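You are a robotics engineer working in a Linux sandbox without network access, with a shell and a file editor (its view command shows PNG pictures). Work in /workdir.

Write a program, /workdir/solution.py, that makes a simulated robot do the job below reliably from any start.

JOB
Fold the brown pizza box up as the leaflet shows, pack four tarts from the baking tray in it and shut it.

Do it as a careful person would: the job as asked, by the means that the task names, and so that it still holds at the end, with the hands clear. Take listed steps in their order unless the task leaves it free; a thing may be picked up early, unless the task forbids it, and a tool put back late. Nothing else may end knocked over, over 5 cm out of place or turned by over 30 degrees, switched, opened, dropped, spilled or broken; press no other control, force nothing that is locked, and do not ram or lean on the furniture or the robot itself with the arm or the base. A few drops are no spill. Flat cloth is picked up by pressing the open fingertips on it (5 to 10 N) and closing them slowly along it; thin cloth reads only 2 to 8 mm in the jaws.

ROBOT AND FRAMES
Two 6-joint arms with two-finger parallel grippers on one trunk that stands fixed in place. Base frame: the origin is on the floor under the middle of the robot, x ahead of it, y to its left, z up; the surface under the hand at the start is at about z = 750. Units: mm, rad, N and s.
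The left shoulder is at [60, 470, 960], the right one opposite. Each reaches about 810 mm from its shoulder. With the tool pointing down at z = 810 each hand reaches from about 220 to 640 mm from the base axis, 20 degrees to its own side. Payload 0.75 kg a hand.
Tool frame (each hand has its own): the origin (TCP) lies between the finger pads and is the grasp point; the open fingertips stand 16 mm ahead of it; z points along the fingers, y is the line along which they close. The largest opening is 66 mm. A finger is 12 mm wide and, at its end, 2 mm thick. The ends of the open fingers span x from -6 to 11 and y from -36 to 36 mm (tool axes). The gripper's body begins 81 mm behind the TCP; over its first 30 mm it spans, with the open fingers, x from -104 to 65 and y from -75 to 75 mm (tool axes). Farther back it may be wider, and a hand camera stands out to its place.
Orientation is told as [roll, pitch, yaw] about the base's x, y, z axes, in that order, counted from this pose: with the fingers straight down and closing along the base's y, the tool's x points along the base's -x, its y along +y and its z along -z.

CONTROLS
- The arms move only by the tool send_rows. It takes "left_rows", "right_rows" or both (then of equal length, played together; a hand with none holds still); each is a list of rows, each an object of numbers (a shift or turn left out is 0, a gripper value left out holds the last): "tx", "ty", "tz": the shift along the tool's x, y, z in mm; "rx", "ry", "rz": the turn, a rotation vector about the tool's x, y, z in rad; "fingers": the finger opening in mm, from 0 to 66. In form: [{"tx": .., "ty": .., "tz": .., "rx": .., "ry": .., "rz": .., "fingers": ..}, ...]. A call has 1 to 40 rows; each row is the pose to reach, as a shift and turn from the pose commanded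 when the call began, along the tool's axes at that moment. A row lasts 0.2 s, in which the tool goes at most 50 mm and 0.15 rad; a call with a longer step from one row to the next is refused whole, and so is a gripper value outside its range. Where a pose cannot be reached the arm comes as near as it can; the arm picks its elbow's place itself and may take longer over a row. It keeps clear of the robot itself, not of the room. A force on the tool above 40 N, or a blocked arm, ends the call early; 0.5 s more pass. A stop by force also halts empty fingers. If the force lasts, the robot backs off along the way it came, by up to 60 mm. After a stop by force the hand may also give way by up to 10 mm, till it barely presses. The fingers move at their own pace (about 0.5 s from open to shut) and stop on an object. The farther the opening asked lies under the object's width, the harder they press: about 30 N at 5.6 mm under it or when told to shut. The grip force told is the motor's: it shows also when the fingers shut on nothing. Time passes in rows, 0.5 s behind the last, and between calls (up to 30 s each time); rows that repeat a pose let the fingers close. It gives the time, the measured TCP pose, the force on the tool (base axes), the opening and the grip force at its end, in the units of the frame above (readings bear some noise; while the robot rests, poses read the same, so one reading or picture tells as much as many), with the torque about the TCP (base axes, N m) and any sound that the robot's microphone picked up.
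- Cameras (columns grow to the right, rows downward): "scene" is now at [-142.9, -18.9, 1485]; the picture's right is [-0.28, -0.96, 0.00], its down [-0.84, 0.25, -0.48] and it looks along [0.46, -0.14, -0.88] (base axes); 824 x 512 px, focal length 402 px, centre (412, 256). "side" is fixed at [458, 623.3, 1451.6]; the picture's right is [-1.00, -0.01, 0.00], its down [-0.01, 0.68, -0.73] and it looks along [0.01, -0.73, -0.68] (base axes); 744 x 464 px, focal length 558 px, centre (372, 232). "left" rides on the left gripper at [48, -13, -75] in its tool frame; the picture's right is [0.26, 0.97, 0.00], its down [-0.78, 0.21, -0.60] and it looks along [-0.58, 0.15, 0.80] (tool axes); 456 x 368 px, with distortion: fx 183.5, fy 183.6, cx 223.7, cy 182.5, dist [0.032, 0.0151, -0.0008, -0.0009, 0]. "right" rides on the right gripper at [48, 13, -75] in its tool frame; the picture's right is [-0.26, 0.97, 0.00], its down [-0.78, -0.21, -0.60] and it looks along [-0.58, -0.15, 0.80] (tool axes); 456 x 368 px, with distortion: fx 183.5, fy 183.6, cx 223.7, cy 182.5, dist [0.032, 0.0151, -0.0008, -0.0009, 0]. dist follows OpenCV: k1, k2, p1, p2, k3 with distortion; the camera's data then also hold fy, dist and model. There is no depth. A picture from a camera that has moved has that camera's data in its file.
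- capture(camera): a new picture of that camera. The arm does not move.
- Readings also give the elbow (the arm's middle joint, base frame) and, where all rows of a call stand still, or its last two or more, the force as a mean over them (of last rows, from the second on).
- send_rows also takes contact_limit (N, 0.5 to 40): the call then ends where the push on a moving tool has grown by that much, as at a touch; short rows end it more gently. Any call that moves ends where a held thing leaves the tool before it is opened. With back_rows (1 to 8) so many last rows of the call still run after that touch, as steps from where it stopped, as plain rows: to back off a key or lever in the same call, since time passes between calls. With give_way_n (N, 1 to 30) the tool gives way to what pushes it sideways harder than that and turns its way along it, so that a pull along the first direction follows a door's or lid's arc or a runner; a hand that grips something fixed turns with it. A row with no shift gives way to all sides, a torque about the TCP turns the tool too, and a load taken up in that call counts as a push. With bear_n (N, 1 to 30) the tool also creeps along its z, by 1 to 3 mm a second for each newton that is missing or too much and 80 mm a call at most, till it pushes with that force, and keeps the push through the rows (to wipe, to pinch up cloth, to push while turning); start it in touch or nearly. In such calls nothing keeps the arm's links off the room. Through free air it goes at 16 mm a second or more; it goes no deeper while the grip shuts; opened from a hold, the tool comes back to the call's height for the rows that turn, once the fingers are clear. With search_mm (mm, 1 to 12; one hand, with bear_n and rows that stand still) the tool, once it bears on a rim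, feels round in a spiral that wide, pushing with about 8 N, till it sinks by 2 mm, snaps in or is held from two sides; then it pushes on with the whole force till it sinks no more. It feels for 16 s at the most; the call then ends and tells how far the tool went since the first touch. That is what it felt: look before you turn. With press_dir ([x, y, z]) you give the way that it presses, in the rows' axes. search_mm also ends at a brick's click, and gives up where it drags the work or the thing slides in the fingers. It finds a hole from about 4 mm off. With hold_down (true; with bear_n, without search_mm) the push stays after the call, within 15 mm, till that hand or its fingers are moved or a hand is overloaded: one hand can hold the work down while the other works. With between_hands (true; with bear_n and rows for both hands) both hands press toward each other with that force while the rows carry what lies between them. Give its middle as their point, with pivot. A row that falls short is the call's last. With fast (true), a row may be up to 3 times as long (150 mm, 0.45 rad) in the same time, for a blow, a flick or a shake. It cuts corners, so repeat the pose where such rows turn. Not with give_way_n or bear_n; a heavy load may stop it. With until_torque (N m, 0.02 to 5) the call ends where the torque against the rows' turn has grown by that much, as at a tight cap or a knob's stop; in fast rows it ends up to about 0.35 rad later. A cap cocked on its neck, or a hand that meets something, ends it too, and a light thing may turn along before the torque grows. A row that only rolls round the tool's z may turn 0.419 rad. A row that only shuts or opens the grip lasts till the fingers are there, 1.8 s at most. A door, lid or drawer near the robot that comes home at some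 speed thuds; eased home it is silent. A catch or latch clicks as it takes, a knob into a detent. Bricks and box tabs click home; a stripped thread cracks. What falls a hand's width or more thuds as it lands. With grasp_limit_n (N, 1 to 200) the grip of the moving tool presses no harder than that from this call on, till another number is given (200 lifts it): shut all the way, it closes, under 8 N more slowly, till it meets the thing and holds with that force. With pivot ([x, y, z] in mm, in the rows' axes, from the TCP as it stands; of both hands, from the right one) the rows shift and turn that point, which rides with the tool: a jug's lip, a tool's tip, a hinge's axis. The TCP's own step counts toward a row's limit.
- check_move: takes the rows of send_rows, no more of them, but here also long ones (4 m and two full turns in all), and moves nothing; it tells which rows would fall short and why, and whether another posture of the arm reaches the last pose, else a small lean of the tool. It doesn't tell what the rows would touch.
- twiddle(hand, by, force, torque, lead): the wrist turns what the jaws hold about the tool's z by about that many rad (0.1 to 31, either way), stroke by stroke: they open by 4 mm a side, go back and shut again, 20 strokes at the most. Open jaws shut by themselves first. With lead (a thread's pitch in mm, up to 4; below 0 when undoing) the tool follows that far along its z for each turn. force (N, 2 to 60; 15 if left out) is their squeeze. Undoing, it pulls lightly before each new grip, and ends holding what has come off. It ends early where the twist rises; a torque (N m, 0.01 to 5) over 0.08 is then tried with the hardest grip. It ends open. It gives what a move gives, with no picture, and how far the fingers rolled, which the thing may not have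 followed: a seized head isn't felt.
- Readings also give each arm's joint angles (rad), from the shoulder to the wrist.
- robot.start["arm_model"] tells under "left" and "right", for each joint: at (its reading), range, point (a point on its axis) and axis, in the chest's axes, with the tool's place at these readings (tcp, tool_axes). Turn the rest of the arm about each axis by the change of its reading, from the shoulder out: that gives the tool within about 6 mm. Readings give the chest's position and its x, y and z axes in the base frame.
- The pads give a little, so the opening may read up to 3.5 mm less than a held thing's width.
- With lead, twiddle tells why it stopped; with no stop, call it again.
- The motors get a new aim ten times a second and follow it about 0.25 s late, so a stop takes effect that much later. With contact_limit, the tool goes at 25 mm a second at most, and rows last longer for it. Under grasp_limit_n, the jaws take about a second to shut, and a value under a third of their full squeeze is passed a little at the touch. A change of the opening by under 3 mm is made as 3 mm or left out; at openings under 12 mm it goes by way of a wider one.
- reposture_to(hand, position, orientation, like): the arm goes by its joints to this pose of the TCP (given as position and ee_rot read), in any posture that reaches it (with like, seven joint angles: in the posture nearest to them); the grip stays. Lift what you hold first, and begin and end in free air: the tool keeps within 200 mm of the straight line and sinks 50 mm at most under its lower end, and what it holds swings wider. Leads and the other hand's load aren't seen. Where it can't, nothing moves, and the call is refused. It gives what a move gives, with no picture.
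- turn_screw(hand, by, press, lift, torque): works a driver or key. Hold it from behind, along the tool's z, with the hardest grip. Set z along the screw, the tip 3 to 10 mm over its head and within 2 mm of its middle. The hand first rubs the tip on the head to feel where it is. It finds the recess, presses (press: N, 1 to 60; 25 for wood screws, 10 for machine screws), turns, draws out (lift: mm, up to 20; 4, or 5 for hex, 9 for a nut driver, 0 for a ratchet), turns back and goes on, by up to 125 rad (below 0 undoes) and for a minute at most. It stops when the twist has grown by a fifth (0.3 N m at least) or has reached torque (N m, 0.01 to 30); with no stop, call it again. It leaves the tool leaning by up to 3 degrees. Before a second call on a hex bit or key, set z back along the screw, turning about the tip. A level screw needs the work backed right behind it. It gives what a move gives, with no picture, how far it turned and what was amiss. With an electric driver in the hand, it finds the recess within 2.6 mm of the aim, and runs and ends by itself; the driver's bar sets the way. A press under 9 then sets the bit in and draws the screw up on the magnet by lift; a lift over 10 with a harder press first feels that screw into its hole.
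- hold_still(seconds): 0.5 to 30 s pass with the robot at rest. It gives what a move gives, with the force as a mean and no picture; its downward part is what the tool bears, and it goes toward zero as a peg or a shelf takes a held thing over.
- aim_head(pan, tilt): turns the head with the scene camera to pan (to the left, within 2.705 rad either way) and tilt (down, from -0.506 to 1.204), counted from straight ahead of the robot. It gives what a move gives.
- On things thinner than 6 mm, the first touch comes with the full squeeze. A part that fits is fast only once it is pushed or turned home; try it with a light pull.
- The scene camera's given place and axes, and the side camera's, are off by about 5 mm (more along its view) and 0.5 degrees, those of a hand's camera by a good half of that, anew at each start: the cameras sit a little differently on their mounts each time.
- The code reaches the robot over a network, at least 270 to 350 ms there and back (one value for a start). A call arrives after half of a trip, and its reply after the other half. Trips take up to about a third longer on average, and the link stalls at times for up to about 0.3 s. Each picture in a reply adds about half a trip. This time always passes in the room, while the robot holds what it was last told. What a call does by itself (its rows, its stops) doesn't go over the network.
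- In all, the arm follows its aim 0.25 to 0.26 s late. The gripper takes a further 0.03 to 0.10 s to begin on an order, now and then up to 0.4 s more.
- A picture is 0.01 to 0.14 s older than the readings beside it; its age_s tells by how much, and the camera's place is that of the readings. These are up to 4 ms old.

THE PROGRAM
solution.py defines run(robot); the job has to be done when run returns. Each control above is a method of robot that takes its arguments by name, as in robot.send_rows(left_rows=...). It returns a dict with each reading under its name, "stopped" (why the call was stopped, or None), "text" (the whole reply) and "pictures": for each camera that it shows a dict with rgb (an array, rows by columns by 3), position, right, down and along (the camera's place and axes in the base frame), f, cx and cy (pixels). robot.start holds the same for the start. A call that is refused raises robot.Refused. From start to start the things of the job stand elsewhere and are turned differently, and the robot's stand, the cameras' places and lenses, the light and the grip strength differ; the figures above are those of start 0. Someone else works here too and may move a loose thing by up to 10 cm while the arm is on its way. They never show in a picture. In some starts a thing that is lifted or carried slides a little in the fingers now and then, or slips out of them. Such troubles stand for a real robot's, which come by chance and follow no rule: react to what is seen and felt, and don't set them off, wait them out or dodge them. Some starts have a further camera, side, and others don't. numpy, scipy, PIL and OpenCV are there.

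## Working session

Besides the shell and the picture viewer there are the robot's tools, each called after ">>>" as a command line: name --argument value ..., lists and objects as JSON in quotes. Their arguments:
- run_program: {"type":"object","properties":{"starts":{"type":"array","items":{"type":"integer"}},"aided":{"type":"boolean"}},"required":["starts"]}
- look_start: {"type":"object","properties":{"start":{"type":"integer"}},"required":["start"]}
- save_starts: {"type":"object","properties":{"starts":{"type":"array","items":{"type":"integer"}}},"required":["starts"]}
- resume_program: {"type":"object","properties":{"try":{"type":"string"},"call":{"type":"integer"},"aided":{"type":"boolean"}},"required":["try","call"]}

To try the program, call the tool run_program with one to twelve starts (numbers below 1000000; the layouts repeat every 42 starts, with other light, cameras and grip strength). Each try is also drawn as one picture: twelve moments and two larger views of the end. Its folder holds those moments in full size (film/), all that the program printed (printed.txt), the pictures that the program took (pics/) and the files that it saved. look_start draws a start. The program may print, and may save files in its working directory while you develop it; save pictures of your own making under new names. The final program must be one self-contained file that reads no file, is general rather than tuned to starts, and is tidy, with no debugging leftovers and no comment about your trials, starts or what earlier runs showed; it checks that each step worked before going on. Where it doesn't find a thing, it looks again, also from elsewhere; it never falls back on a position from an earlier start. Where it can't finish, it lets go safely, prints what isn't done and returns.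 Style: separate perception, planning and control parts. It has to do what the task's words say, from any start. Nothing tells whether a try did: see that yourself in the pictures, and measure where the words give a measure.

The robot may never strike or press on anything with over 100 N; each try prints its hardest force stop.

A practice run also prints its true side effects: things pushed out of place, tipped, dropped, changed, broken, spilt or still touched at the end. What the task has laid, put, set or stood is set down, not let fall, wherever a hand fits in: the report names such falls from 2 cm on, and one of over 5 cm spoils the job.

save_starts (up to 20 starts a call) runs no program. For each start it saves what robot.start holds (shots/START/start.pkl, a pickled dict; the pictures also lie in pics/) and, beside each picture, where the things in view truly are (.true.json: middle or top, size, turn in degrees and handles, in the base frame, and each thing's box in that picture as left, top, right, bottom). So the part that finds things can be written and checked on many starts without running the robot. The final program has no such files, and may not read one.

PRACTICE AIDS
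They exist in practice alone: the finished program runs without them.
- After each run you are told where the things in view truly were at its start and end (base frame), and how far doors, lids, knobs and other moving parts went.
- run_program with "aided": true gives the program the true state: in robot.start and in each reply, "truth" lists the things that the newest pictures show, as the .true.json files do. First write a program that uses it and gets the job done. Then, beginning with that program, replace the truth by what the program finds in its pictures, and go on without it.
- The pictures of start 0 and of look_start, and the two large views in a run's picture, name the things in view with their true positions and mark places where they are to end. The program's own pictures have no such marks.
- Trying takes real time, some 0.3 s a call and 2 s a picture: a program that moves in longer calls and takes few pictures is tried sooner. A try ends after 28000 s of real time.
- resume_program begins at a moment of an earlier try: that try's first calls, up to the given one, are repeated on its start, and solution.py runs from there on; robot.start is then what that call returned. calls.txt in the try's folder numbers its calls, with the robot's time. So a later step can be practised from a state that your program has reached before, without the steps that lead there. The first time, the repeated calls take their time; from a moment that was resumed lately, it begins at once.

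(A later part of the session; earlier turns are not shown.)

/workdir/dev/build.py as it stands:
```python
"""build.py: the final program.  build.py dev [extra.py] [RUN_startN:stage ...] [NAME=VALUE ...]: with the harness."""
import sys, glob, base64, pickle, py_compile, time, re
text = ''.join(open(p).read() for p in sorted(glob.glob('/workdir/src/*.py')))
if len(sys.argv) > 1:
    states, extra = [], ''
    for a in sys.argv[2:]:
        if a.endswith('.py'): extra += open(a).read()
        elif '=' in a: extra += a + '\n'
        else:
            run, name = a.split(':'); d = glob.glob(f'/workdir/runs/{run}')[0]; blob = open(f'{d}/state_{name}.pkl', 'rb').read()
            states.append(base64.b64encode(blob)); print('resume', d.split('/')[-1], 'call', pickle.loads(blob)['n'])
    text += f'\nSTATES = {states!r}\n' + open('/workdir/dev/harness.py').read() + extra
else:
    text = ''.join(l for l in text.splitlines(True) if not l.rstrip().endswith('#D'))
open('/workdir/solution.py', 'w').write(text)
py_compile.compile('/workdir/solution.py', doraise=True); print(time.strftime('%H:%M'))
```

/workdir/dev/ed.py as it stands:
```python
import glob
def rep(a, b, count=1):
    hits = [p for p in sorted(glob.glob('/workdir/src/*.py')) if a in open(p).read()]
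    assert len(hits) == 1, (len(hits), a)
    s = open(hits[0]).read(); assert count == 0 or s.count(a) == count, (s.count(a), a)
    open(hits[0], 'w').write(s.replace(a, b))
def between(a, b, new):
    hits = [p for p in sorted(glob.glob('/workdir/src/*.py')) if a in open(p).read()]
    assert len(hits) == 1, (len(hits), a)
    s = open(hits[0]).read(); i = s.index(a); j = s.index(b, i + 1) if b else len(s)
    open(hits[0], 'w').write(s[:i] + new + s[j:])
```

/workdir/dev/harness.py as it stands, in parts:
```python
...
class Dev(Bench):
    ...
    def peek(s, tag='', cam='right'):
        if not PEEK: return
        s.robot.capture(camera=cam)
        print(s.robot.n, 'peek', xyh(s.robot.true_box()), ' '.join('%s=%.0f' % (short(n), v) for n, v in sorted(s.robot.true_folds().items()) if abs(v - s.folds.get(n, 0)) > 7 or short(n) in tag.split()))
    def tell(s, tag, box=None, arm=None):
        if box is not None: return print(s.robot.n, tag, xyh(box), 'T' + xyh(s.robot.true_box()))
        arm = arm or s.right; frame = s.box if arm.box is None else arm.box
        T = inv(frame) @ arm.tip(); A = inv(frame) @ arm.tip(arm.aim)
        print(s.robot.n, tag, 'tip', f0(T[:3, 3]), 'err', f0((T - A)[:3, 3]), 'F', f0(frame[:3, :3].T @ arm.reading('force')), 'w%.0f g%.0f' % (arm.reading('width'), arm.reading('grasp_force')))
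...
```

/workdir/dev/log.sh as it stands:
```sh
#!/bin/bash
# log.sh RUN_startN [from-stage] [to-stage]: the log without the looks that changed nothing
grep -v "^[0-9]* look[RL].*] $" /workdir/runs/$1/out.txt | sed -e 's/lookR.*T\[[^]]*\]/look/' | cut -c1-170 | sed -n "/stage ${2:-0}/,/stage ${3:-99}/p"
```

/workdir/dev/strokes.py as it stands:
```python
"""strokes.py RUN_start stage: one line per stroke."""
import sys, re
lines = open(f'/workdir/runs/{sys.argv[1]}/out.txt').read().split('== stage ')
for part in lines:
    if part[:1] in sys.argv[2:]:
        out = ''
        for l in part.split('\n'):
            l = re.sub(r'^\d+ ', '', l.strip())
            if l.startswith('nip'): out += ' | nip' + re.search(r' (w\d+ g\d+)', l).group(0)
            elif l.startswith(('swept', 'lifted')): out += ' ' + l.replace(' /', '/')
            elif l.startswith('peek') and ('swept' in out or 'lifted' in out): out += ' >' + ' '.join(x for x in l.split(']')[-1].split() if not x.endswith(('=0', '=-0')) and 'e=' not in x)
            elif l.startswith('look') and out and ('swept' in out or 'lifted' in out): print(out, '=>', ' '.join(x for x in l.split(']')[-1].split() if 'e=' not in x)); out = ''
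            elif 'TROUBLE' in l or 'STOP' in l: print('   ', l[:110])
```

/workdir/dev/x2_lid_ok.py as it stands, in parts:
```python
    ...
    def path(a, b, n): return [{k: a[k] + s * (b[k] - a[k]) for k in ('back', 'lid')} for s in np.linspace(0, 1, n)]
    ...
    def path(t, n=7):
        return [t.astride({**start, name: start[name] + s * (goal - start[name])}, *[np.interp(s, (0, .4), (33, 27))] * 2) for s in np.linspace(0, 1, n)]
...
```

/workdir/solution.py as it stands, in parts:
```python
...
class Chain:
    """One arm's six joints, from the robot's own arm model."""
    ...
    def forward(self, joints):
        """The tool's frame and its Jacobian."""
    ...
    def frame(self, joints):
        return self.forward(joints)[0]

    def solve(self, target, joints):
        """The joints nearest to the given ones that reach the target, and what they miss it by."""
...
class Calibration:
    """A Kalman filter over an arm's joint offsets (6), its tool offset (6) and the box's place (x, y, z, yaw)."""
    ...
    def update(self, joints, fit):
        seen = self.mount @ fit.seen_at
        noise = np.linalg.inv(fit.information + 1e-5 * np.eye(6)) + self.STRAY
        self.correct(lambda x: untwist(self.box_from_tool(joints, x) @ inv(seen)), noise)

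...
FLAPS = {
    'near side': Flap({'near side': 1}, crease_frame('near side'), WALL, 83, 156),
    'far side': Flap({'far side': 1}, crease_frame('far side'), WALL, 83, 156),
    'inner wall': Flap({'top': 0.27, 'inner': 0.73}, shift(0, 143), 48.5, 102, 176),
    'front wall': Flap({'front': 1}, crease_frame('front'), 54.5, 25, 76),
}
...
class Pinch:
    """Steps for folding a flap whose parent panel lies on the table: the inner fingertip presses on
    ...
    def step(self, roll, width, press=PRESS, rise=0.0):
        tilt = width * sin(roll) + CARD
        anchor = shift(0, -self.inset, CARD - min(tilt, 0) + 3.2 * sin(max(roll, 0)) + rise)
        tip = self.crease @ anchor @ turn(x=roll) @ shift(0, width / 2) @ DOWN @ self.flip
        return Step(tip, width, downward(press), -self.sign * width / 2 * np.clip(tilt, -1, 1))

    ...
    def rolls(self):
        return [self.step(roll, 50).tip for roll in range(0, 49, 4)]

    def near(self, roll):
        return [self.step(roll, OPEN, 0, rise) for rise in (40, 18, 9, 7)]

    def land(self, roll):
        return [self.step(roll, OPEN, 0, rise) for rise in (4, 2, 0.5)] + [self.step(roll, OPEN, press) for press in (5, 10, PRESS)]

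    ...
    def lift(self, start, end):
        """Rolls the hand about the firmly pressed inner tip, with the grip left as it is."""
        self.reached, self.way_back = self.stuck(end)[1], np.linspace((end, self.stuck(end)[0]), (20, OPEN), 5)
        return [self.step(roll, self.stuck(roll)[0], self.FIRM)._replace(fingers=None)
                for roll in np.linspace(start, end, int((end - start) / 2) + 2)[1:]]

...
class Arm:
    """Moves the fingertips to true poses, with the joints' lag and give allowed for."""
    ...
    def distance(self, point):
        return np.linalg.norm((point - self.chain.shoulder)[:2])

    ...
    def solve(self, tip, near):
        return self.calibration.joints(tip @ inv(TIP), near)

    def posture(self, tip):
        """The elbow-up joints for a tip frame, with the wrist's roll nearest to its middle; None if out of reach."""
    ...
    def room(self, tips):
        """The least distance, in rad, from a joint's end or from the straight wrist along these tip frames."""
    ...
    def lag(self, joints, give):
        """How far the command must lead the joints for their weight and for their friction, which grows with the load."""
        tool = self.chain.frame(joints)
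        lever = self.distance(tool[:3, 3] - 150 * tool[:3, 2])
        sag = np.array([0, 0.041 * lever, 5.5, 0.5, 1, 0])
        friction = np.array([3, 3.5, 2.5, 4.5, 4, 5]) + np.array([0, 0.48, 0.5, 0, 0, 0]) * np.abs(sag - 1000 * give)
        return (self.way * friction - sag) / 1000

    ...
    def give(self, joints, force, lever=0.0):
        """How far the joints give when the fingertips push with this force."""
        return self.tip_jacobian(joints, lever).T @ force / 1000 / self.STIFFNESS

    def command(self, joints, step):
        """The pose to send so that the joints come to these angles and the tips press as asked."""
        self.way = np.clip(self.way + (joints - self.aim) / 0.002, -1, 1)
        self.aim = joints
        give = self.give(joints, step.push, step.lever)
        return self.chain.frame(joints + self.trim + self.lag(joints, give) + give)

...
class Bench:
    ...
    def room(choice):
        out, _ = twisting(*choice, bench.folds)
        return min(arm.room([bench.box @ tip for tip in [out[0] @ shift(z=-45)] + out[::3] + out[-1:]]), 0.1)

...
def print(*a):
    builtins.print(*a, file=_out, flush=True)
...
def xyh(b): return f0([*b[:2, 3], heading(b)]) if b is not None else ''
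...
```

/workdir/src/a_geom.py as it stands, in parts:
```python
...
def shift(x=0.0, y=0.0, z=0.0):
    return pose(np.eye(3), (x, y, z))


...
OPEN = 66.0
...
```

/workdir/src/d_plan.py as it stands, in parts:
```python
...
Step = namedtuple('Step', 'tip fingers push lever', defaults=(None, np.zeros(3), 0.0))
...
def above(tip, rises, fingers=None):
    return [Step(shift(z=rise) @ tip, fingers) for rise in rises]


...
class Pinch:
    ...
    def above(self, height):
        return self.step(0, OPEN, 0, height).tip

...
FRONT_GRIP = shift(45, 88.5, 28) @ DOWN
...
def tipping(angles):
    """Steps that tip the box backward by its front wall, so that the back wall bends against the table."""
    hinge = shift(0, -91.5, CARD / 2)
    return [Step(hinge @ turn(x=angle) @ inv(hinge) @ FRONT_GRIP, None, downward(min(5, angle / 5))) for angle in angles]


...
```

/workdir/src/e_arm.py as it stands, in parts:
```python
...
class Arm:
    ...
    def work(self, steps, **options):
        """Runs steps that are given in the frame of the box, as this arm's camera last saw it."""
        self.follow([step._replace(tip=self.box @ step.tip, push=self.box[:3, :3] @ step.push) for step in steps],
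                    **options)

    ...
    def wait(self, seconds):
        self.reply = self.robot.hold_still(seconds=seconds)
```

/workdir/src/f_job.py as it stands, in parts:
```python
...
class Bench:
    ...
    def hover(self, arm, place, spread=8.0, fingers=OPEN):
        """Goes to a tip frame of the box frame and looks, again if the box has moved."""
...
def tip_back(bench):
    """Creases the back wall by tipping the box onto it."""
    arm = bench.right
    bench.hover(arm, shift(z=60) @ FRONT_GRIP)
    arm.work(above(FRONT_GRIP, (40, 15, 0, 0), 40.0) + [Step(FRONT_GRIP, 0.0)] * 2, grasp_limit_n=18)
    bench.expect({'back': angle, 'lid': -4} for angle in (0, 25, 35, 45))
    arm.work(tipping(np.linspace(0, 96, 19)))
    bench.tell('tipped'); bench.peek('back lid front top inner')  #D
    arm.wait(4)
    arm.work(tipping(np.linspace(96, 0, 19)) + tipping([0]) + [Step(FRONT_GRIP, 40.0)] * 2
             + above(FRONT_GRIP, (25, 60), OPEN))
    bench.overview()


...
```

>>> resume_program --try "065_start0" --call 442 --aided true

```text
start 0: the program ran to its end; ended at 1738 s after 318 calls; force stops 0; side effects: none; picture: runs/069_start0/film.png
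truly, at the start (base frame, mm): brown pizza box middle [438.0, -149.0, 751.0], turned 156.0 degrees; tart middle [501.0, 224.0, 764.0], turned 87.0 degrees; brown pizza box inside top [438.0, -150.0, 753.0], turned 156.0 degrees; tart middle [564.0, 124.0, 764.0], turned 37.0 degrees; tart middle [583.0, 206.0, 764.0], turned 137.0 degrees; tart middle [482.0, 143.0, 764.0], turned -13.0 degrees; baking tray middle [532.0, 174.0, 754.0], turned -13.0 degrees; brown pizza box right front ear middle [385.0, 3.0, 751.0], turned to -0.0 degrees (shut 90.0, open 0.0); brown pizza box right side middle [337.0, -104.0, 751.0], turned to 0.0 degrees (shut 90.0, open 0.0); red towel middle [416.0, 440.0, 771.0], its own corners [[446.0, 491.0, 751.0], [460.0, 377.0, 751.0], [414.0, 402.0, 787.0], [389.0, 546.0, 751.0]], 27% lying open; brown pizza box right back ear middle [291.0, -209.0, 751.0], turned to 0.0 degrees (shut 90.0, open 0.0); brown pizza box inner wall middle [508.0, 7.0, 751.0], turned to 0.0 degrees (shut 90.0, open 0.0); brown pizza box wall top middle [497.0, -18.0, 751.0], turned to -0.0 degrees (shut 90.0, open 0.0); brown pizza box front wall middle [486.0, -43.0, 751.0], turned to -0.0 degrees (shut 90.0, open 0.0); brown pizza box back wall middle [391.0, -255.0, 751.0], turned to -0.0 degrees (shut 90.0, open 0.0); brown pizza box right lid wing middle [253.0, -317.0, 751.0], turned to 0.0 degrees (shut 90.0, open 0.0)
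truly, at the end (base frame, mm): brown pizza box middle [352.0, -205.0, 751.0], turned 175.0 degrees; tart middle [320.0, -228.0, 763.0], turned -43.0 degrees; brown pizza box inside top [352.0, -207.0, 753.0], turned 175.0 degrees; tart middle [378.0, -233.0, 763.0], turned 93.0 degrees; tart middle [386.0, -170.0, 763.0], turned 47.0 degrees; tart middle [323.0, -168.0, 763.0], turned 95.0 degrees; red towel middle [416.0, 440.0, 771.0], its own corners [[446.0, 491.0, 751.0], [460.0, 377.0, 751.0], [414.0, 402.0, 787.0], [389.0, 546.0, 751.0]], 27% lying open; brown pizza box back wall middle [345.0, -298.0, 776.0], turned to 87.3 degrees (shut 90.0, open 0.0); brown pizza box right back ear middle [285.0, -289.0, 776.0], turned to 89.6 degrees (shut 90.0, open 0.0); brown pizza box left back ear middle [405.0, -298.0, 776.0], turned to 89.4 degrees (shut 90.0, open 0.0); baking tray middle [532.0, 174.0, 754.0], turned -13.0 degrees; brown pizza box lid middle [351.0, -213.0, 800.0], turned to 92.3 degrees (shut 90.0, open 0.0)
truly, parts that move: brown pizza box right front ear turns from 90 (shut) to 0 (open) degrees: -0 at the start, -0 to 90 on the way, 89.6 at the end; brown pizza box right side turns from 90 (shut) to 0 (open) degrees: 0 at the start, 0 to 89.8 on the way, 89.1 at the end; brown pizza box right back ear turns from 90 (shut) to 0 (open) degrees: 0 at the start, 0 to 90.1 on the way, 89.6 at the end; brown pizza box inner wall turns from 90 (shut) to 0 (open) degrees: 0 at the start, 0 to 125.3 on the way, 102.3 at the end; brown pizza box wall top turns from 90 (shut) to 0 (open) degrees: -0 at the start, -0 to 95 on the way, 76.7 at the end; brown pizza box front wall turns from 90 (shut) to 0 (open) degrees: -0 at the start, -0 to 90.6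 on the way, 89.6 at the end; brown pizza box back wall turns from 90 (shut) to 0 (open) degrees: -0 at the start, -4.2 to 90.5 on the way, 87.3 at the end; brown pizza box right lid wing turns from 90 (shut) to 0 (open) degrees: 0 at the start, -0.1 to 150.5 on the way, 88.2 at the end
```

```bash
cd /workdir; dev/log.sh 069_start0 4 | sed -n '/unpinned/,$p' | grep -v "tart right\|gripped tip\|packed" | cut -c1-130
```

```text
483 unpinned tip [-60 84 16] err [-2 4 -7] F [2 -4 10] w26 g6
484 peek [364 -196 -1] ffe=90 fs=87 front=90 inner=125 nfe=90 top=31
   STOP 487 stopped in row 9 (left hand): the held thing left the tool; the comman [0.0, 0.9, 0.2]
490 astride tip [50 78 22] err [-6 0 -3] F [-1 0 -1] w36 g0
491 peek [357 -196 -3] ffe=90 fs=87 front=90 inner=125 nfe=90 top=34
   STOP 492 stopped in row 5 (left hand): the held thing left the tool; the comman [0.9, 0.2, 0.0]
495 squeezed tip [50 90 23] err [-6 2 -2] F [-1 0 3] w10 g16
496 peek [357 -196 -2] ffe=90 fs=88 front=91 inner=123 nfe=90 top=55
499 pinched tip [49 90 22] err [-7 2 -3] F [-3 -1 2] w13 g5
500 peek [359 -195 0] ffe=90 fs=88 front=90 inner=123 nfe=90 top=47
501 lookL 225/19 s2 [365 -196 0] z1 T[359 -195 0] front=90(90) top=58(47) inner=122(123) ns=88(88) nfe=90(90) fs=89(88) ffe=90(90)
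506 ridge 6 tip [-56 75 50] err [-1 0 1] F [-0 -2 5] w0 g24
507 ridge 11 tip [-56 75 49] err [-1 0 0] F [2 -2 10] w0 g23
508 ridge 16 tip [-56 76 49] err [-1 1 0] F [2 -3 18] w0 g23
509 ridge 21 tip [-56 76 49] err [-1 1 -0] F [0 -3 26] w0 g23
510 ridge 25 tip [-56 76 48] err [-1 1 -1] F [2 -6 31] w0 g22
   TEXT 511 heard: click, click
511 ridge 27 tip [-57 77 47] err [-2 2 -2] F [1 -3 35] w0 g23
511 right tip [49 90 20] err [-7 2 -5] F [2 3 7] w13 g4
512 peek [356 -196 -2] front=90 inner=100 top=80
515 peek [354 -195 -2] front=90 inner=86 top=95
520 look top=84(94) inner=96(86)
== stage 5 raising the back wall call 520 t1204
522 look top=84(94) inner=96(86)
524 peek [354 -195 -3] back=-0 front=90 inner=88 top=93
525 at 50 tip [45 -1 151] err [-0 -4 -6] F [3 1 -0] w10 g20
526 peek [354 -250 -2] back=23 front=90 inner=88 top=93
527 at 96 tip [45 -139 183] err [-0 -3 5] F [-6 -3 19] w10 g19
528 peek [350 -318 -2] back=87 front=91 inner=92 top=89
530 at 50 tip [40 2 148] err [-5 -2 -9] F [-1 -0 -0] w9 g18
531 peek [349 -240 -2] back=45 front=90 inner=99 top=82
532 at 0 tip [44 89 28] err [-1 0 0] F [-3 -3 1] w9 g17
533 peek [354 -196 -3] back=32 front=90 inner=102 top=79
534 lifted tip [45 90 88] err [-0 1 0] F [0 1 -2] w66 g0
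535 peek [354 -196 -3] back=32 front=90 inner=102 top=77
538 look back=37(32) lid=-3(2)
== stage 6 folding the lid call 541 t1248
547 held tip [-84 30 38] err [3 -3 8] F [-2 4 3] w2 g30
555 bent tip [0 -32 166] err [0 -1 1] F [-1 -2 2] w2 g16
556 peek [355 -200 -4] lid=74
560 look back=48(44) lid=36(40)
566 twisted tip [69 -117 181] err [1 -3 2] F [5 2 0] w2 g18
567 peek [356 -199 -3] fw=117 flap=1 lid=41 top=77
572 look fw=70(?)
578 twisted tip [58 -135 179] err [1 -2 1] F [3 1 1] w2 g19
579 peek [356 -198 -2] fw=150 flap=-9 lid=40 top=77
584 look fw=88(?)
590 twisted tip [-57 -146 177] err [1 -2 -1] F [-5 -2 -1] w2 g19
591 peek [361 -197 -2] fw=88 flap=-13 lid=40 nw=150 top=77
596 look nw=94(?)
602 twisted tip [-0 -165 197] err [-0 3 -1] F [-2 -2 -0] w2 g19
603 peek [361 -197 -3] fw=88 flap=96 lid=39 nw=88 top=77
608 look flap=51(55)
== stage 7 packing the tarts call 611 t1447
619 tart left [484 144] [483.2 143.7] T[482 143 764] [0.3, 0.28, 0.39, 0.37, 0.33, 0.3]
621 tart left [484 144] [483.0 144.0] T[482 143 764] [0.38, 0.36, 0.32, 0.28]
648 tart left [566 126] [565.4 125.1] T[564 124 764] [0.34, 0.31, 0.29, 0.37, 0.37]
650 tart left [566 126] [565.4 125.2] T[564 124 764] [0.37, 0.37]
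677 tart left [502 226] [501.3 225.2] T[501 224 764] [0.35, 0.31, 0.37, 0.31]
679 tart left [502 226] [501.0 225.5] T[501 224 764] [0.37, 0.28]
706 tart left [584 208] [583.4 207.2] T[583 206 764] [0.3, 0.37]
708 tart left [584 208] [582.8 207.2] T[583 206 764] [0.37]
== stage 8 shutting the box call 731 t1672
742 lowered tip [-20 -66 50] err [-0 -1 -0] F [-2 -1 2] w66 g0
743 peek [353 -206 -5] back=89 flap=55 lid=70 top=77
745 lookL 143/12 s2 [357 -207 -4] z0 T[353 -206 -5] back=88(90) lid=70(70)
747 guided tip [-17 74 60] err [3 -3 5] F [1 2 2] w0 g6
748 peek [353 -206 -5] back=86 flap=104 lid=78 top=77
749 tucked tip [-19 -64 49] err [1 1 5] F [-5 -5 14] w66 g0
750 peek [353 -207 -5] back=90 flap=104 lid=76 top=77
752 home tip [-20 -65 41] err [0 0 1] F [0 -0 4] w66 g0
755 lookL 120/2 s0 [356 -207 -4] z0 T[352 -205 -5] lid=95(92) flap=87(87)
== DONE call 759 t1738
760 peek [352 -205 -5] back=87 lid=92
real 475 s
```

```bash
cd /workdir && cp src/f_job.py /tmp/f_069.py && cat > dev/x6.py <<'E'
def exp(bench):
    arm = bench.right; N = 'front top inner back'
    def show(tag): bench.tell(tag); bench.peek(N)
    bench.hover(arm, shift(z=60) @ FRONT_GRIP)
    arm.work(above(FRONT_GRIP, (40, 15, 0, 0), 40.0) + [Step(FRONT_GRIP, 0.0)] * 2, grasp_limit_n=7)
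    show('gripped')
    way = (0, 50, 75, 94, 75, 50, 25, 0)
    for a, b in zip(way, way[1:]):
        arm.work(tipping(np.linspace(a, b, int(abs(a - b) / 5) + 1)[1:])); show('at %d' % b)
        if b == 94: arm.wait(4); show('waited')
    arm.work([Step(FRONT_GRIP, 40.0)] * 2 + above(FRONT_GRIP, (25, 60), OPEN)); show('lifted')
E
python3 dev/build.py dev dev/x6.py 065_start6:5
```

```text
resume 065_start6 call 618
03:00
```

>>> resume_program --try "065_start6" --call 618 --aided true

```text
start 6: the program ran to its end; ended at 1372 s after 22 calls; force stops 0; side effects: none; picture: runs/070_start6/film.png
truly, at the start (base frame, mm): brown pizza box middle [366.0, -313.0, 751.0], turned 168.0 degrees; tart middle [309.0, 50.0, 764.0], turned -118.0 degrees; brown pizza box inside top [366.0, -314.0, 753.0], turned 168.0 degrees; tart middle [396.0, -31.0, 764.0], turned 92.0 degrees; tart middle [393.0, 53.0, 764.0], turned 142.0 degrees; tart middle [312.0, -34.0, 764.0], turned -168.0 degrees; baking tray middle [352.0, 10.0, 754.0], turned 92.0 degrees; brown pizza box right side middle [258.0, -290.0, 751.0], turned to 0.0 degrees (shut 90.0, open 0.0); brown pizza box front wall middle [389.0, -199.0, 751.0], turned to -0.0 degrees (shut 90.0, open 0.0); brown pizza box right front ear middle [281.0, -175.0, 751.0], turned to -0.0 degrees (shut 90.0, open 0.0); brown pizza box wall top middle [395.0, -172.0, 751.0], turned to -0.0 degrees (shut 90.0, open 0.0); brown pizza box inner wall middle [400.0, -146.0, 751.0], turned to 0.0 degrees (shut 90.0, open 0.0); brown pizza box back wall middle [343.0, -426.0, 751.0], turned to -0.0 degrees (shut 90.0, open 0.0); brown pizza box right back ear middle [235.0, -403.0, 751.0], turned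 to 0.0 degrees (shut 90.0, open 0.0); brown pizza box left side middle [474.0, -335.0, 751.0], turned to 0.0 degrees (shut 90.0, open 0.0); brown pizza box left front ear middle [498.0, -220.0, 751.0], turned to -0.0 degrees (shut 90.0, open 0.0)
truly, at the end (base frame, mm): brown pizza box middle [372.0, -237.0, 751.0], turned 177.0 degrees; tart middle [309.0, 50.0, 764.0], turned -118.0 degrees; brown pizza box inside top [371.0, -239.0, 753.0], turned 177.0 degrees; tart middle [396.0, -31.0, 764.0], turned 92.0 degrees; tart middle [393.0, 53.0, 764.0], turned 142.0 degrees; tart middle [312.0, -34.0, 764.0], turned -168.0 degrees; brown pizza box wall top middle [377.0, -149.0, 800.0], turned to 74.2 degrees (shut 90.0, open 0.0); brown pizza box inner wall middle [377.0, -153.0, 778.0], turned to 104.6 degrees (shut 90.0, open 0.0); brown pizza box front wall middle [377.0, -146.0, 776.0], turned to 89.6 degrees (shut 90.0, open 0.0); brown pizza box left side middle [458.0, -242.0, 776.0], turned to 88.7 degrees (shut 90.0, open 0.0); brown pizza box right side middle [285.0, -232.0, 776.0], turned to 88.7 degrees (shut 90.0, open 0.0); brown pizza box left back ear middle [426.0, -332.0, 776.0], turned to 82.9 degrees (shut 90.0, open 0.0); baking tray middle [352.0, 10.0, 754.0], turned 92.0 degrees; brown pizza box right back ear middle [306.0, -325.0, 776.0], turned to 82.7 degrees (shut 90.0, open 0.0); brown pizza box back wall middle [365.0, -349.0, 764.0], turned to 30.9 degrees (shut 90.0, open 0.0); red towel middle [366.0, 340.0, 771.0], its own corners [[396.0, 391.0, 751.0], [410.0, 277.0, 751.0], [364.0, 302.0, 787.0], [339.0, 446.0, 751.0]], 27% lying open
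truly, parts that move: brown pizza box right side turns from 90 (shut) to 0 (open) degrees: 0 at the start, 0 to 88.8 on the way, 88.7 at the end; brown pizza box front wall turns from 90 (shut) to 0 (open) degrees: -0 at the start, -0 to 90.6 on the way, 89.6 at the end; brown pizza box right front ear turns from 90 (shut) to 0 (open) degrees: -0 at the start, -0 to 89.6 on the way, 89.6 at the end; brown pizza box wall top turns from 90 (shut) to 0 (open) degrees: -0 at the start, -0 to 79.4 on the way, 74.2 at the end; brown pizza box inner wall turns from 90 (shut) to 0 (open) degrees: 0 at the start, 0 to 104.6 on the way, 104.6 at the end; brown pizza box back wall turns from 90 (shut) to 0 (open) degrees: -0 at the start, -0.1 to 81.7 on the way, 30.9 at the end; brown pizza box right back ear turns from 90 (shut) to 0 (open) degrees: 0 at the start, 0 to 88.9 on the way, 82.7 at the end; brown pizza box left side turns from 90 (shut) to 0 (open) degrees: 0 at the start, 0 to 88.8 on the way, 88.7 at the end
```

```bash
cd /workdir; cut -c1-130 runs/070_start6/out.txt
```

```text
620 lookR 79/6 s0 [375 -238 -3] z-0 T[373 -237 -3] 
621 gripped tip [45 87 26] err [-0 -1 -2] F [1 1 3] w9 g10
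622 peek [373 -238 -3] back=-0 front=90 inner=101 top=79
623 at 50 tip [45 1 148] err [0 -3 -9] F [2 -0 -1] w10 g10
624 peek [371 -290 -2] back=26 front=90 inner=102 top=78
625 at 75 tip [45 -72 179] err [-0 -2 -3] F [1 0 3] w12 g8
626 peek [368 -331 -3] back=54 front=90 inner=102 lid=8 top=78
627 at 94 tip [45 -132 184] err [0 -1 4] F [-5 -1 15] w13 g8
628 peek [366 -360 -2] back=82 front=91 inner=103 top=76
629 waited tip [46 -132 184] err [1 -1 5] F [-4 -1 14] w13 g8
630 peek [367 -360 -3] back=82 front=91 inner=103 top=76
631 at 75 tip [44 -72 175] err [-1 -2 -7] F [2 -1 -1] w12 g5
632 peek [368 -331 -2] back=59 front=90 inner=104 top=76
633 at 50 tip [40 1 147] err [-5 -3 -9] F [1 1 -2] w10 g4
634 peek [367 -283 -3] back=43 front=90 inner=104 top=76
635 at 25 tip [41 58 96] err [-4 -3 -6] F [-3 -2 1] w9 g5
636 peek [369 -250 -3] back=32 front=90 inner=104 top=76
637 at 0 tip [44 87 27] err [-1 -1 -1] F [-3 -2 0] w9 g5
638 peek [371 -237 -3] back=31 front=90 inner=104 top=76
639 lifted tip [45 87 86] err [0 -1 -2] F [0 1 -2] w66 g0
640 peek [372 -237 -3] back=31 front=90 inner=105 top=74
real 42 s
```

```bash
cd /workdir && python3 - <<'E'
import sys; sys.path.insert(0,'dev')
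from ed import *
rep('''[Step(FRONT_GRIP, 0.0)] * 2, grasp_limit_n=18)''','''[Step(FRONT_GRIP, 0.0)] * 2, grasp_limit_n=7)''')
rep('''"""Creases the back wall by tipping the box onto it."""''','''"""Creases the back wall by tipping the box onto it.  A firmer grip would work the front wall's tabs loose."""''')
E
for s in 1 10; do echo "-- $s"; python3 dev/strokes.py 065_start$s 1 3 | cut -c1-200; done
```

```text
-- 1
 | nip w59 g10 lifted in [-3 3]/11 out [35 22] w42 g0 F [-1 1 24] >ns=10 => ns=9(10)
    STOP 47 stopped in row 4 (right hand): the force on the tool passed its limit  [-1.8, -2.0, 7.6]
    TROUBLE the right arm was stopped in row 4 (right hand): the force on the tool passed its limit at 40 N (the r
 | nip w57 g8 swept 64 in [0 4]/10 out [30 35] w44 g17 F [-4 5 22] >ns=57 >ns=27 => ns=14(27)
 | nip w55 g3 swept 68 in [-2 3]/9 out [27 32] w41 g0 F [-2 4 19] >ns=81 => ns=43(40)
 swept 156 in [-22 3]/25 out [-10 13] w16 g6 F [-2 3 23] >ns=137 => ns=81(82)
 swept 156 in [-46 3]/51 out [-18 19] w32 g4 F [-1 1 20] >ns=142 => ns=88(85)
 | nip w60 g10 lifted in [-13 3]/12 out [26 22] w44 g0 F [-1 2 18] >fs=3 ns=85 => 
 | nip w59 g11 lifted in [-7 3]/11 out [32 23] w44 g0 F [-2 7 12] >fs=3 front=1 ns=84 => 
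 | nip w60 g10 lifted in [-11 3]/12 out [28 22] w43 g0 F [-3 4 15] >fs=4 front=1 ns=84 => 
 | nip w59 g10 lifted in [-9 3]/12 out [33 24] w47 g5 F [-4 7 12] >fs=30 ns=84 => fs=10(11)
 | nip w62 g10 swept 69 in [-13 3]/15 out [17 34] w44 g0 F [0 -1 15] > => 
 | nip w60 g10 swept 68 in [-12 4]/13 out [19 34] w43 g0 F [0 1 15] > => 
 | nip w61 g10 swept 68 in [-11 4]/14 out [20 35] w44 g0 F [-0 0 16] > => 
 | nip w60 g9 swept 68 in [-12 4]/13 out [19 34] w43 g0 F [-1 -0 15] > => 
 | nip w60 g9 swept 67 in [-10 4]/13 out [21 35] w44 g0 F [-0 0 14] > => 
 | nip w60 g10 swept 69 in [-12 3]/14 out [18 34] w43 g0 F [-0 1 16] > => 
 | nip w60 g10 swept 68 in [-11 3]/13 out [19 34] w43 g0 F [-1 0 16] > => 
 | nip w60 g10 swept 71 in [-12 4]/14 out [19 35] w44 g0 F [-1 3 15] >fs=62 => fs=22(31)
    TROUBLE the far side does not stay up crease:1494 < fold_sides:1822
 | nip w57 g8 swept 88 in [-13 4]/15 out [12 30] w36 g2 F [-1 4 14] >fs=90 => fs=48(47)
 swept 156 in [-26 4]/27 out [-14 13] w15 g4 F [1 2 10] >fs=133 => fs=80(78)
 swept 156 in [-48 3]/50 out [-21 19] w31 g4 F [-0 2 10] >fs=137 => fs=84(82)
 | nip w58 g11 lifted in [-6 3]/10 out [37 24] w48 g10 F [3 5 14] >fs=82 inner=20 ns=84 top=11 => inner=6(?)
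 | nip w58 g9 lifted in [-6 3]/10 out [37 24] w48 g9 F [5 7 14] >fs=82 inner=27 ns=85 top=10 => top=3(?)
 | nip w59 g10 swept 64 in [-5 3]/12 out [25 35] w44 g0 F [0 3 15] >inner=16 => top=7(?) inner=10(?)
 | nip w58 g11 swept 72 in [-7 3]/12 out [22 33] w41 g0 F [1 2 16] >inner=23 => inner=14(?)
    STOP 434 stopped in row 12 (right hand): the held thing left the tool; the comm [-0.7, 0.0, 5.7]
 | nip w60 g10 swept 82 in [-12 4]/16 out [17 33] w41 g0 F [-1 1 6] >inner=59 => inner=21(?)
 | nip w55 g4 swept 88 in [-12 3]/13 out [12 27] w34 g0 F [3 1 15] >inner=95 => inner=34(?)
 swept 176 in [-25 7]/26 out [-11 12] w14 g14 F [-7 -2 23] >inner=146 => top=20(?) inner=69(?)
 swept 176 in [-58 4]/54 out [-14 12] w44 g14 F [-2 2 15] >front=10 inner=103 top=5 => top=23(?) inner=60(?)
 swept 176 in [-57 4]/54 out [-9 13] w49 g15 F [-0 3 13] >front=19 inner=96 top=5 => top=20(?) inner=59(?)
    TROUBLE the box is not where it was expected look:1321 < look:1963 < hover:1331 < crease:1484 < crease_front:1
-- 10
 | nip w58 g11 lifted in [-5 3]/10 out [32 21] w41 g0 F [1 -1 20] >ns=9 => ns=8(9)
 | nip w58 g10 swept 65 in [-4 4]/11 out [28 37] w46 g3 F [-1 6 23] >ns=53 => ns=29(25)
 | nip w57 g8 swept 90 in [-9 4]/16 out [19 33] w40 g9 F [-2 7 24] >ns=69 => ns=38(35)
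 | nip w56 g6 swept 156 in [-11 4]/20 out [-5 9] w8 g0 F [-1 4 26] >ns=121 => ns=74(70)
 swept 156 in [-41 3]/45 out [-18 18] w27 g5 F [-1 5 25] >ns=144 => ns=89(86)
 | nip w61 g10 lifted in [-11 3]/13 out [28 22] w44 g0 F [-3 5 12] >ns=84 => 
 | nip w61 g10 lifted in [-12 3]/13 out [28 22] w44 g0 F [-4 5 12] >ns=84 => 
 | nip w61 g10 lifted in [-11 3]/13 out [29 23] w45 g0 F [-2 3 13] >ns=84 => 
 | nip w60 g11 lifted in [-11 3]/12 out [28 22] w43 g0 F [-4 6 13] >fs=1 ns=84 => 
 | nip w59 g10 lifted in [-8 3]/11 out [30 22] w42 g0 F [-3 4 14] >fs=1 ns=84 => 
 | nip w59 g10 lifted in [-7 3]/11 out [30 22] w42 g0 F [-2 5 12] >fs=3 ns=84 => 
 | nip w61 g10 lifted in [-10 3]/13 out [29 22] w44 g0 F [-3 6 11] >fs=3 ns=84 => 
 | nip w61 g10 lifted in [-9 3]/13 out [30 22] w43 g0 F [-1 6 11] >fs=4 ns=84 => 
 | nip w60 g9 lifted in [-12 3]/12 out [32 24] w48 g7 F [-2 6 12] >fs=32 ns=84 => fs=9(12)
 | nip w62 g10 swept 70 in [-11 4]/16 out [20 36] w44 g0 F [1 0 15] >fs=18 => fs=14(18)
 | nip w57 g9 swept 71 in [-6 4]/11 out [24 35] w43 g3 F [-1 4 14] >fs=65 => fs=31(32)
 | nip w58 g9 swept 156 in [-16 6]/20 out [12 31] w38 g11 F [1 5 19] >fs=68 => fs=47(37)
    TROUBLE the far side does not stay up crease:1494 < fold_sides:1822
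    STOP 308 stopped in row 16 (right hand): the held thing left the tool; the comm [1.7, 0.5, 0.5]
 swept 156 in [-26 4]/25 out [-16 12] w13 g0 F [-1 3 5] >fs=108 => fs=68(66)
 swept 156 in [-39 5]/41 out [-18 19] w25 g5 F [0 1 11] >fs=138 => fs=84(82)
 | nip w59 g10 lifted in [-4 4]/10 out [34 22] w42 g0 F [6 4 13] >fs=82 ns=85 => 
 | nip w60 g10 lifted in [-6 4]/12 out [38 25] w49 g8 F [3 4 16] >fs=82 inner=16 ns=85 top=13 => inner=5(?)
 | nip w59 g10 lifted in [-4 4]/10 out [39 25] w48 g10 F [6 6 15] >fs=82 inner=21 ns=84 top=11 => top=2(?)
 | nip w59 g10 lifted in [-6 4]/11 out [37 25] w48 g7 F [5 5 14] >fs=82 inner=25 ns=84 top=11 => 
 | nip w60 g10 lifted in [-7 3]/12 out [37 24] w48 g5 F [4 6 13] >fs=82 inner=27 ns=84 top=10 => 
 | nip w61 g10 swept 65 in [-7 4]/13 out [26 38] w47 g2 F [0 1 17] >inner=48 top=12 => top=8(?) inner=11(?)
 | nip w57 g10 swept 76 in [-5 5]/12 out [23 34] w40 g0 F [1 2 18] >inner=65 => inner=18(?)
 | nip w56 g5 swept 90 in [-14 4]/15 out [11 29] w36 g0 F [1 -0 16] >inner=94 => inner=33(?)
 swept 176 in [-26 8]/26 out [-12 13] w15 g15 F [-5 -3 24] >inner=149 => top=26(?) inner=68(?)
 swept 176 in [-60 4]/54 out [-14 12] w46 g14 F [-1 3 12] >front=10 inner=102 top=4 => top=21(?) inner=67(?)
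 swept 176 in [-59 5]/54 out [-12 13] w47 g12 F [-0 3 12] >front=18 inner=102 top=5 => top=21(?) inner=63(?)
 swept 176 in [-55 5]/54 out [-10 14] w46 g14 F [-0 4 15] >front=27 inner=90 ns=79 top=3 => top=20(?) inner=63(?)
    TROUBLE the inner wall does not stay up crease:1494 < crease_front:1836
    TROUBLE the box is not where it was expected look:1321 < look:1963 < hover:1331 < crease:1484 < crease_front:1
```

```bash
cd /workdir && python3 dev/build.py dev >/dev/null && cat > /tmp/pred.py <<'E'
import pickle, numpy as np, sys
g={'DRY':1}; exec(open('/workdir/solution.py').read(), g); globals().update({k:v for k,v in g.items() if k!='print'})
def load(run, st):
    st=pickle.load(open(f'/workdir/runs/{run}/state_{st}.pkl','rb')); d=st['arms']['right']
    a=Arm.__new__(Arm); a.__dict__.update(d); a.chain=Chain.__new__(Chain); a.chain.__dict__.update(d['chain'])
    a.calibration=Calibration.__new__(Calibration); a.calibration.__dict__.update(d['calibration'], chain=a.chain); return a, st['job']['box']
for run in ('065_start1','065_start10'):
    a,box=load(run,2); print(run, xyh(box))
    for name in ('near side','far side','inner wall'):
        f=FLAPS[name]
        fl=max((False,True),key=lambda fl:min(a.room([box@t for t in Pinch(f.crease,f.length,fl,0).rolls()]),.5))
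        p=Pinch(f.crease,f.length,fl,0); a.trim=np.zeros(6); a.aim=a.posture(box@p.above(70))
        steps=p.near(-3)+p.land(-3)+[p.step(-2,66,23)]+p.lift(-2,27)
        for i,s in enumerate(steps):
            s=s._replace(tip=box@s.tip); q,_=a.solve(s.tip,a.aim); q0=a.aim; a.command(q,s)
            gv=a.give(q,s.push,s.lever); fr=a.lag(q,gv)-(-np.array([0,0.041*a.distance(a.chain.frame(q)[:3,3]-150*a.chain.frame(q)[:3,2]),5.5,.5,1,0])/1000)
            tau=(gv+fr)*a.STIFFNESS; J=a.chain.forward(q)[1].copy(); J[:3]/=1000
            W=np.linalg.solve(J.T,tau)
            if i>=10 and i%3==1: print(name,i,'way',a.way.round(0),'read',(-W[:3]).round(0), 'q',q.round(2))
E
python3 /tmp/pred.py
```

```text
065_start1 [380 -301 3]
near side 10 way [-1.  1. -1.  1.  1. -1.] read [-10.  -6.  31.] q [ 0.68  0.25  2.42  0.01  0.45 -0.99]
near side 13 way [-1.  1. -1.  1.  1. -1.] read [-11.  -6.  31.] q [ 0.62  0.28  2.35  0.12  0.58 -1.14]
near side 16 way [-1.  1. -1.  1.  1. -1.] read [-11.  -6.  30.] q [ 0.58  0.31  2.28  0.19  0.71 -1.23]
near side 19 way [-1.  1. -1.  1.  1. -1.] read [-10.  -5.  30.] q [ 0.55  0.35  2.2   0.23  0.84 -1.29]
near side 22 way [-1.  1. -1.  1.  1. -1.] read [-10.  -5.  29.] q [ 0.52  0.41  2.13  0.26  0.96 -1.34]
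near side 25 way [-1.  1. -1.  1.  1. -1.] read [-10.  -4.  29.] q [ 0.49  0.46  2.05  0.28  1.08 -1.37]
far side 10 way [ 0. -1.  1. -1. -1.  1.] read [21.  8. 17.] q [ 0.38  0.69  1.55  0.07  0.95 -1.33]
far side 13 way [ 1. -1.  1. -1. -1.  1.] read [19.  7. 17.] q [ 0.4   0.62  1.67  0.02  0.8  -1.28]
far side 16 way [ 1. -1.  1. -1. -1.  1.] read [19.  7. 16.] q [ 0.42  0.57  1.77 -0.05  0.66 -1.21]
far side 19 way [ 1. -1.  1. -1. -1.  1.] read [19.  8. 16.] q [ 0.44  0.53  1.86 -0.16  0.52 -1.1 ]
far side 22 way [ 1. -1.  1. -1. -1.  1.] read [18.  8. 16.] q [ 0.46  0.49  1.95 -0.35  0.39 -0.9 ]
far side 25 way [ 1. -1.  1. -1. -1.  1.] read [19.  9. 16.] q [ 0.49  0.47  2.03 -0.71  0.29 -0.52]
inner wall 10 way [-1. -1.  1.  1. -1. -1.] read [15. 16. 17.] q [0.82 0.67 1.58 0.01 0.92 0.71]
inner wall 13 way [-1. -1.  1.  1. -1. -1.] read [15. 15. 17.] q [0.78 0.62 1.67 0.11 0.81 0.6 ]
inner wall 16 way [-1. -1.  1.  1. -1. -1.] read [15. 15. 17.] q [0.74 0.59 1.74 0.24 0.72 0.46]
inner wall 19 way [-1. -1.  1.  1. -1. -1.] read [16. 14. 16.] q [0.7  0.56 1.8  0.41 0.65 0.29]
inner wall 22 way [-1. -1.  1.  1. -1. -1.] read [16. 13. 16.] q [0.65 0.54 1.86 0.61 0.6  0.08]
inner wall 25 way [-1. -1.  1.  1. -1. -1.] read [16. 12. 15.] q [ 0.61  0.53  1.91  0.83  0.58 -0.17]
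065_start10 [380 -306 3]
near side 10 way [-1.  1. -1.  1.  1. -1.] read [-10.  -6.  32.] q [0.65 0.23 2.46 0.02 0.42 2.18]
near side 13 way [-1.  1. -1.  1.  1. -1.] read [-11.  -6.  31.] q [0.6  0.26 2.38 0.13 0.56 2.03]
near side 16 way [-1.  1. -1.  1.  1. -1.] read [-11.  -6.  31.] q [0.56 0.29 2.31 0.2  0.68 1.94]
near side 19 way [-1.  1. -1.  1.  1. -1.] read [-10.  -5.  30.] q [0.53 0.34 2.24 0.24 0.81 1.87]
near side 22 way [-1.  1. -1.  1.  1. -1.] read [-10.  -5.  29.] q [0.5  0.39 2.16 0.27 0.94 1.83]
near side 25 way [-1.  1. -1.  1.  1. -1.] read [-10.  -4.  29.] q [0.47 0.44 2.08 0.29 1.06 1.8 ]
far side 10 way [ 0. -1.  1. -1. -1.  1.] read [21.  7. 17.] q [ 0.36  0.67  1.59  0.11  0.9  -1.33]
far side 13 way [ 1. -1.  1. -1. -1.  1.] read [19.  7. 17.] q [ 0.38  0.6   1.71  0.07  0.75 -1.28]
far side 16 way [ 1. -1.  1. -1. -1.  1.] read [19.  7. 16.] q [ 0.4   0.55  1.81  0.    0.61 -1.22]
far side 19 way [ 1. -1.  1. -1. -1.  1.] read [19.  7. 16.] q [ 0.42  0.51  1.9  -0.1   0.47 -1.11]
far side 22 way [ 1. -1.  1. -1. -1.  1.] read [19.  7. 15.] q [ 0.44  0.47  1.99 -0.29  0.34 -0.91]
far side 25 way [ 1. -1.  1. -1. -1.  1.] read [19.  8. 16.] q [ 0.46  0.45  2.07 -0.68  0.24 -0.51]
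inner wall 10 way [-1. -1.  1.  1. -1. -1.] read [14. 16. 17.] q [0.82 0.64 1.64 0.04 0.87 0.74]
inner wall 13 way [-1. -1.  1.  1. -1. -1.] read [14. 15. 17.] q [0.78 0.59 1.72 0.14 0.76 0.64]
inner wall 16 way [-1. -1.  1.  1. -1. -1.] read [15. 14. 17.] q [0.74 0.56 1.79 0.27 0.68 0.5 ]
inner wall 19 way [-1. -1.  1.  1. -1. -1.] read [15. 14. 16.] q [0.7  0.53 1.85 0.44 0.6  0.32]
inner wall 22 way [-1. -1.  1.  1. -1. -1.] read [16. 13. 16.] q [0.65 0.51 1.91 0.64 0.56 0.1 ]
inner wall 25 way [-1. -1.  1.  1. -1. -1.] read [16. 12. 15.] q [ 0.61  0.5   1.96  0.88  0.54 -0.15]
```

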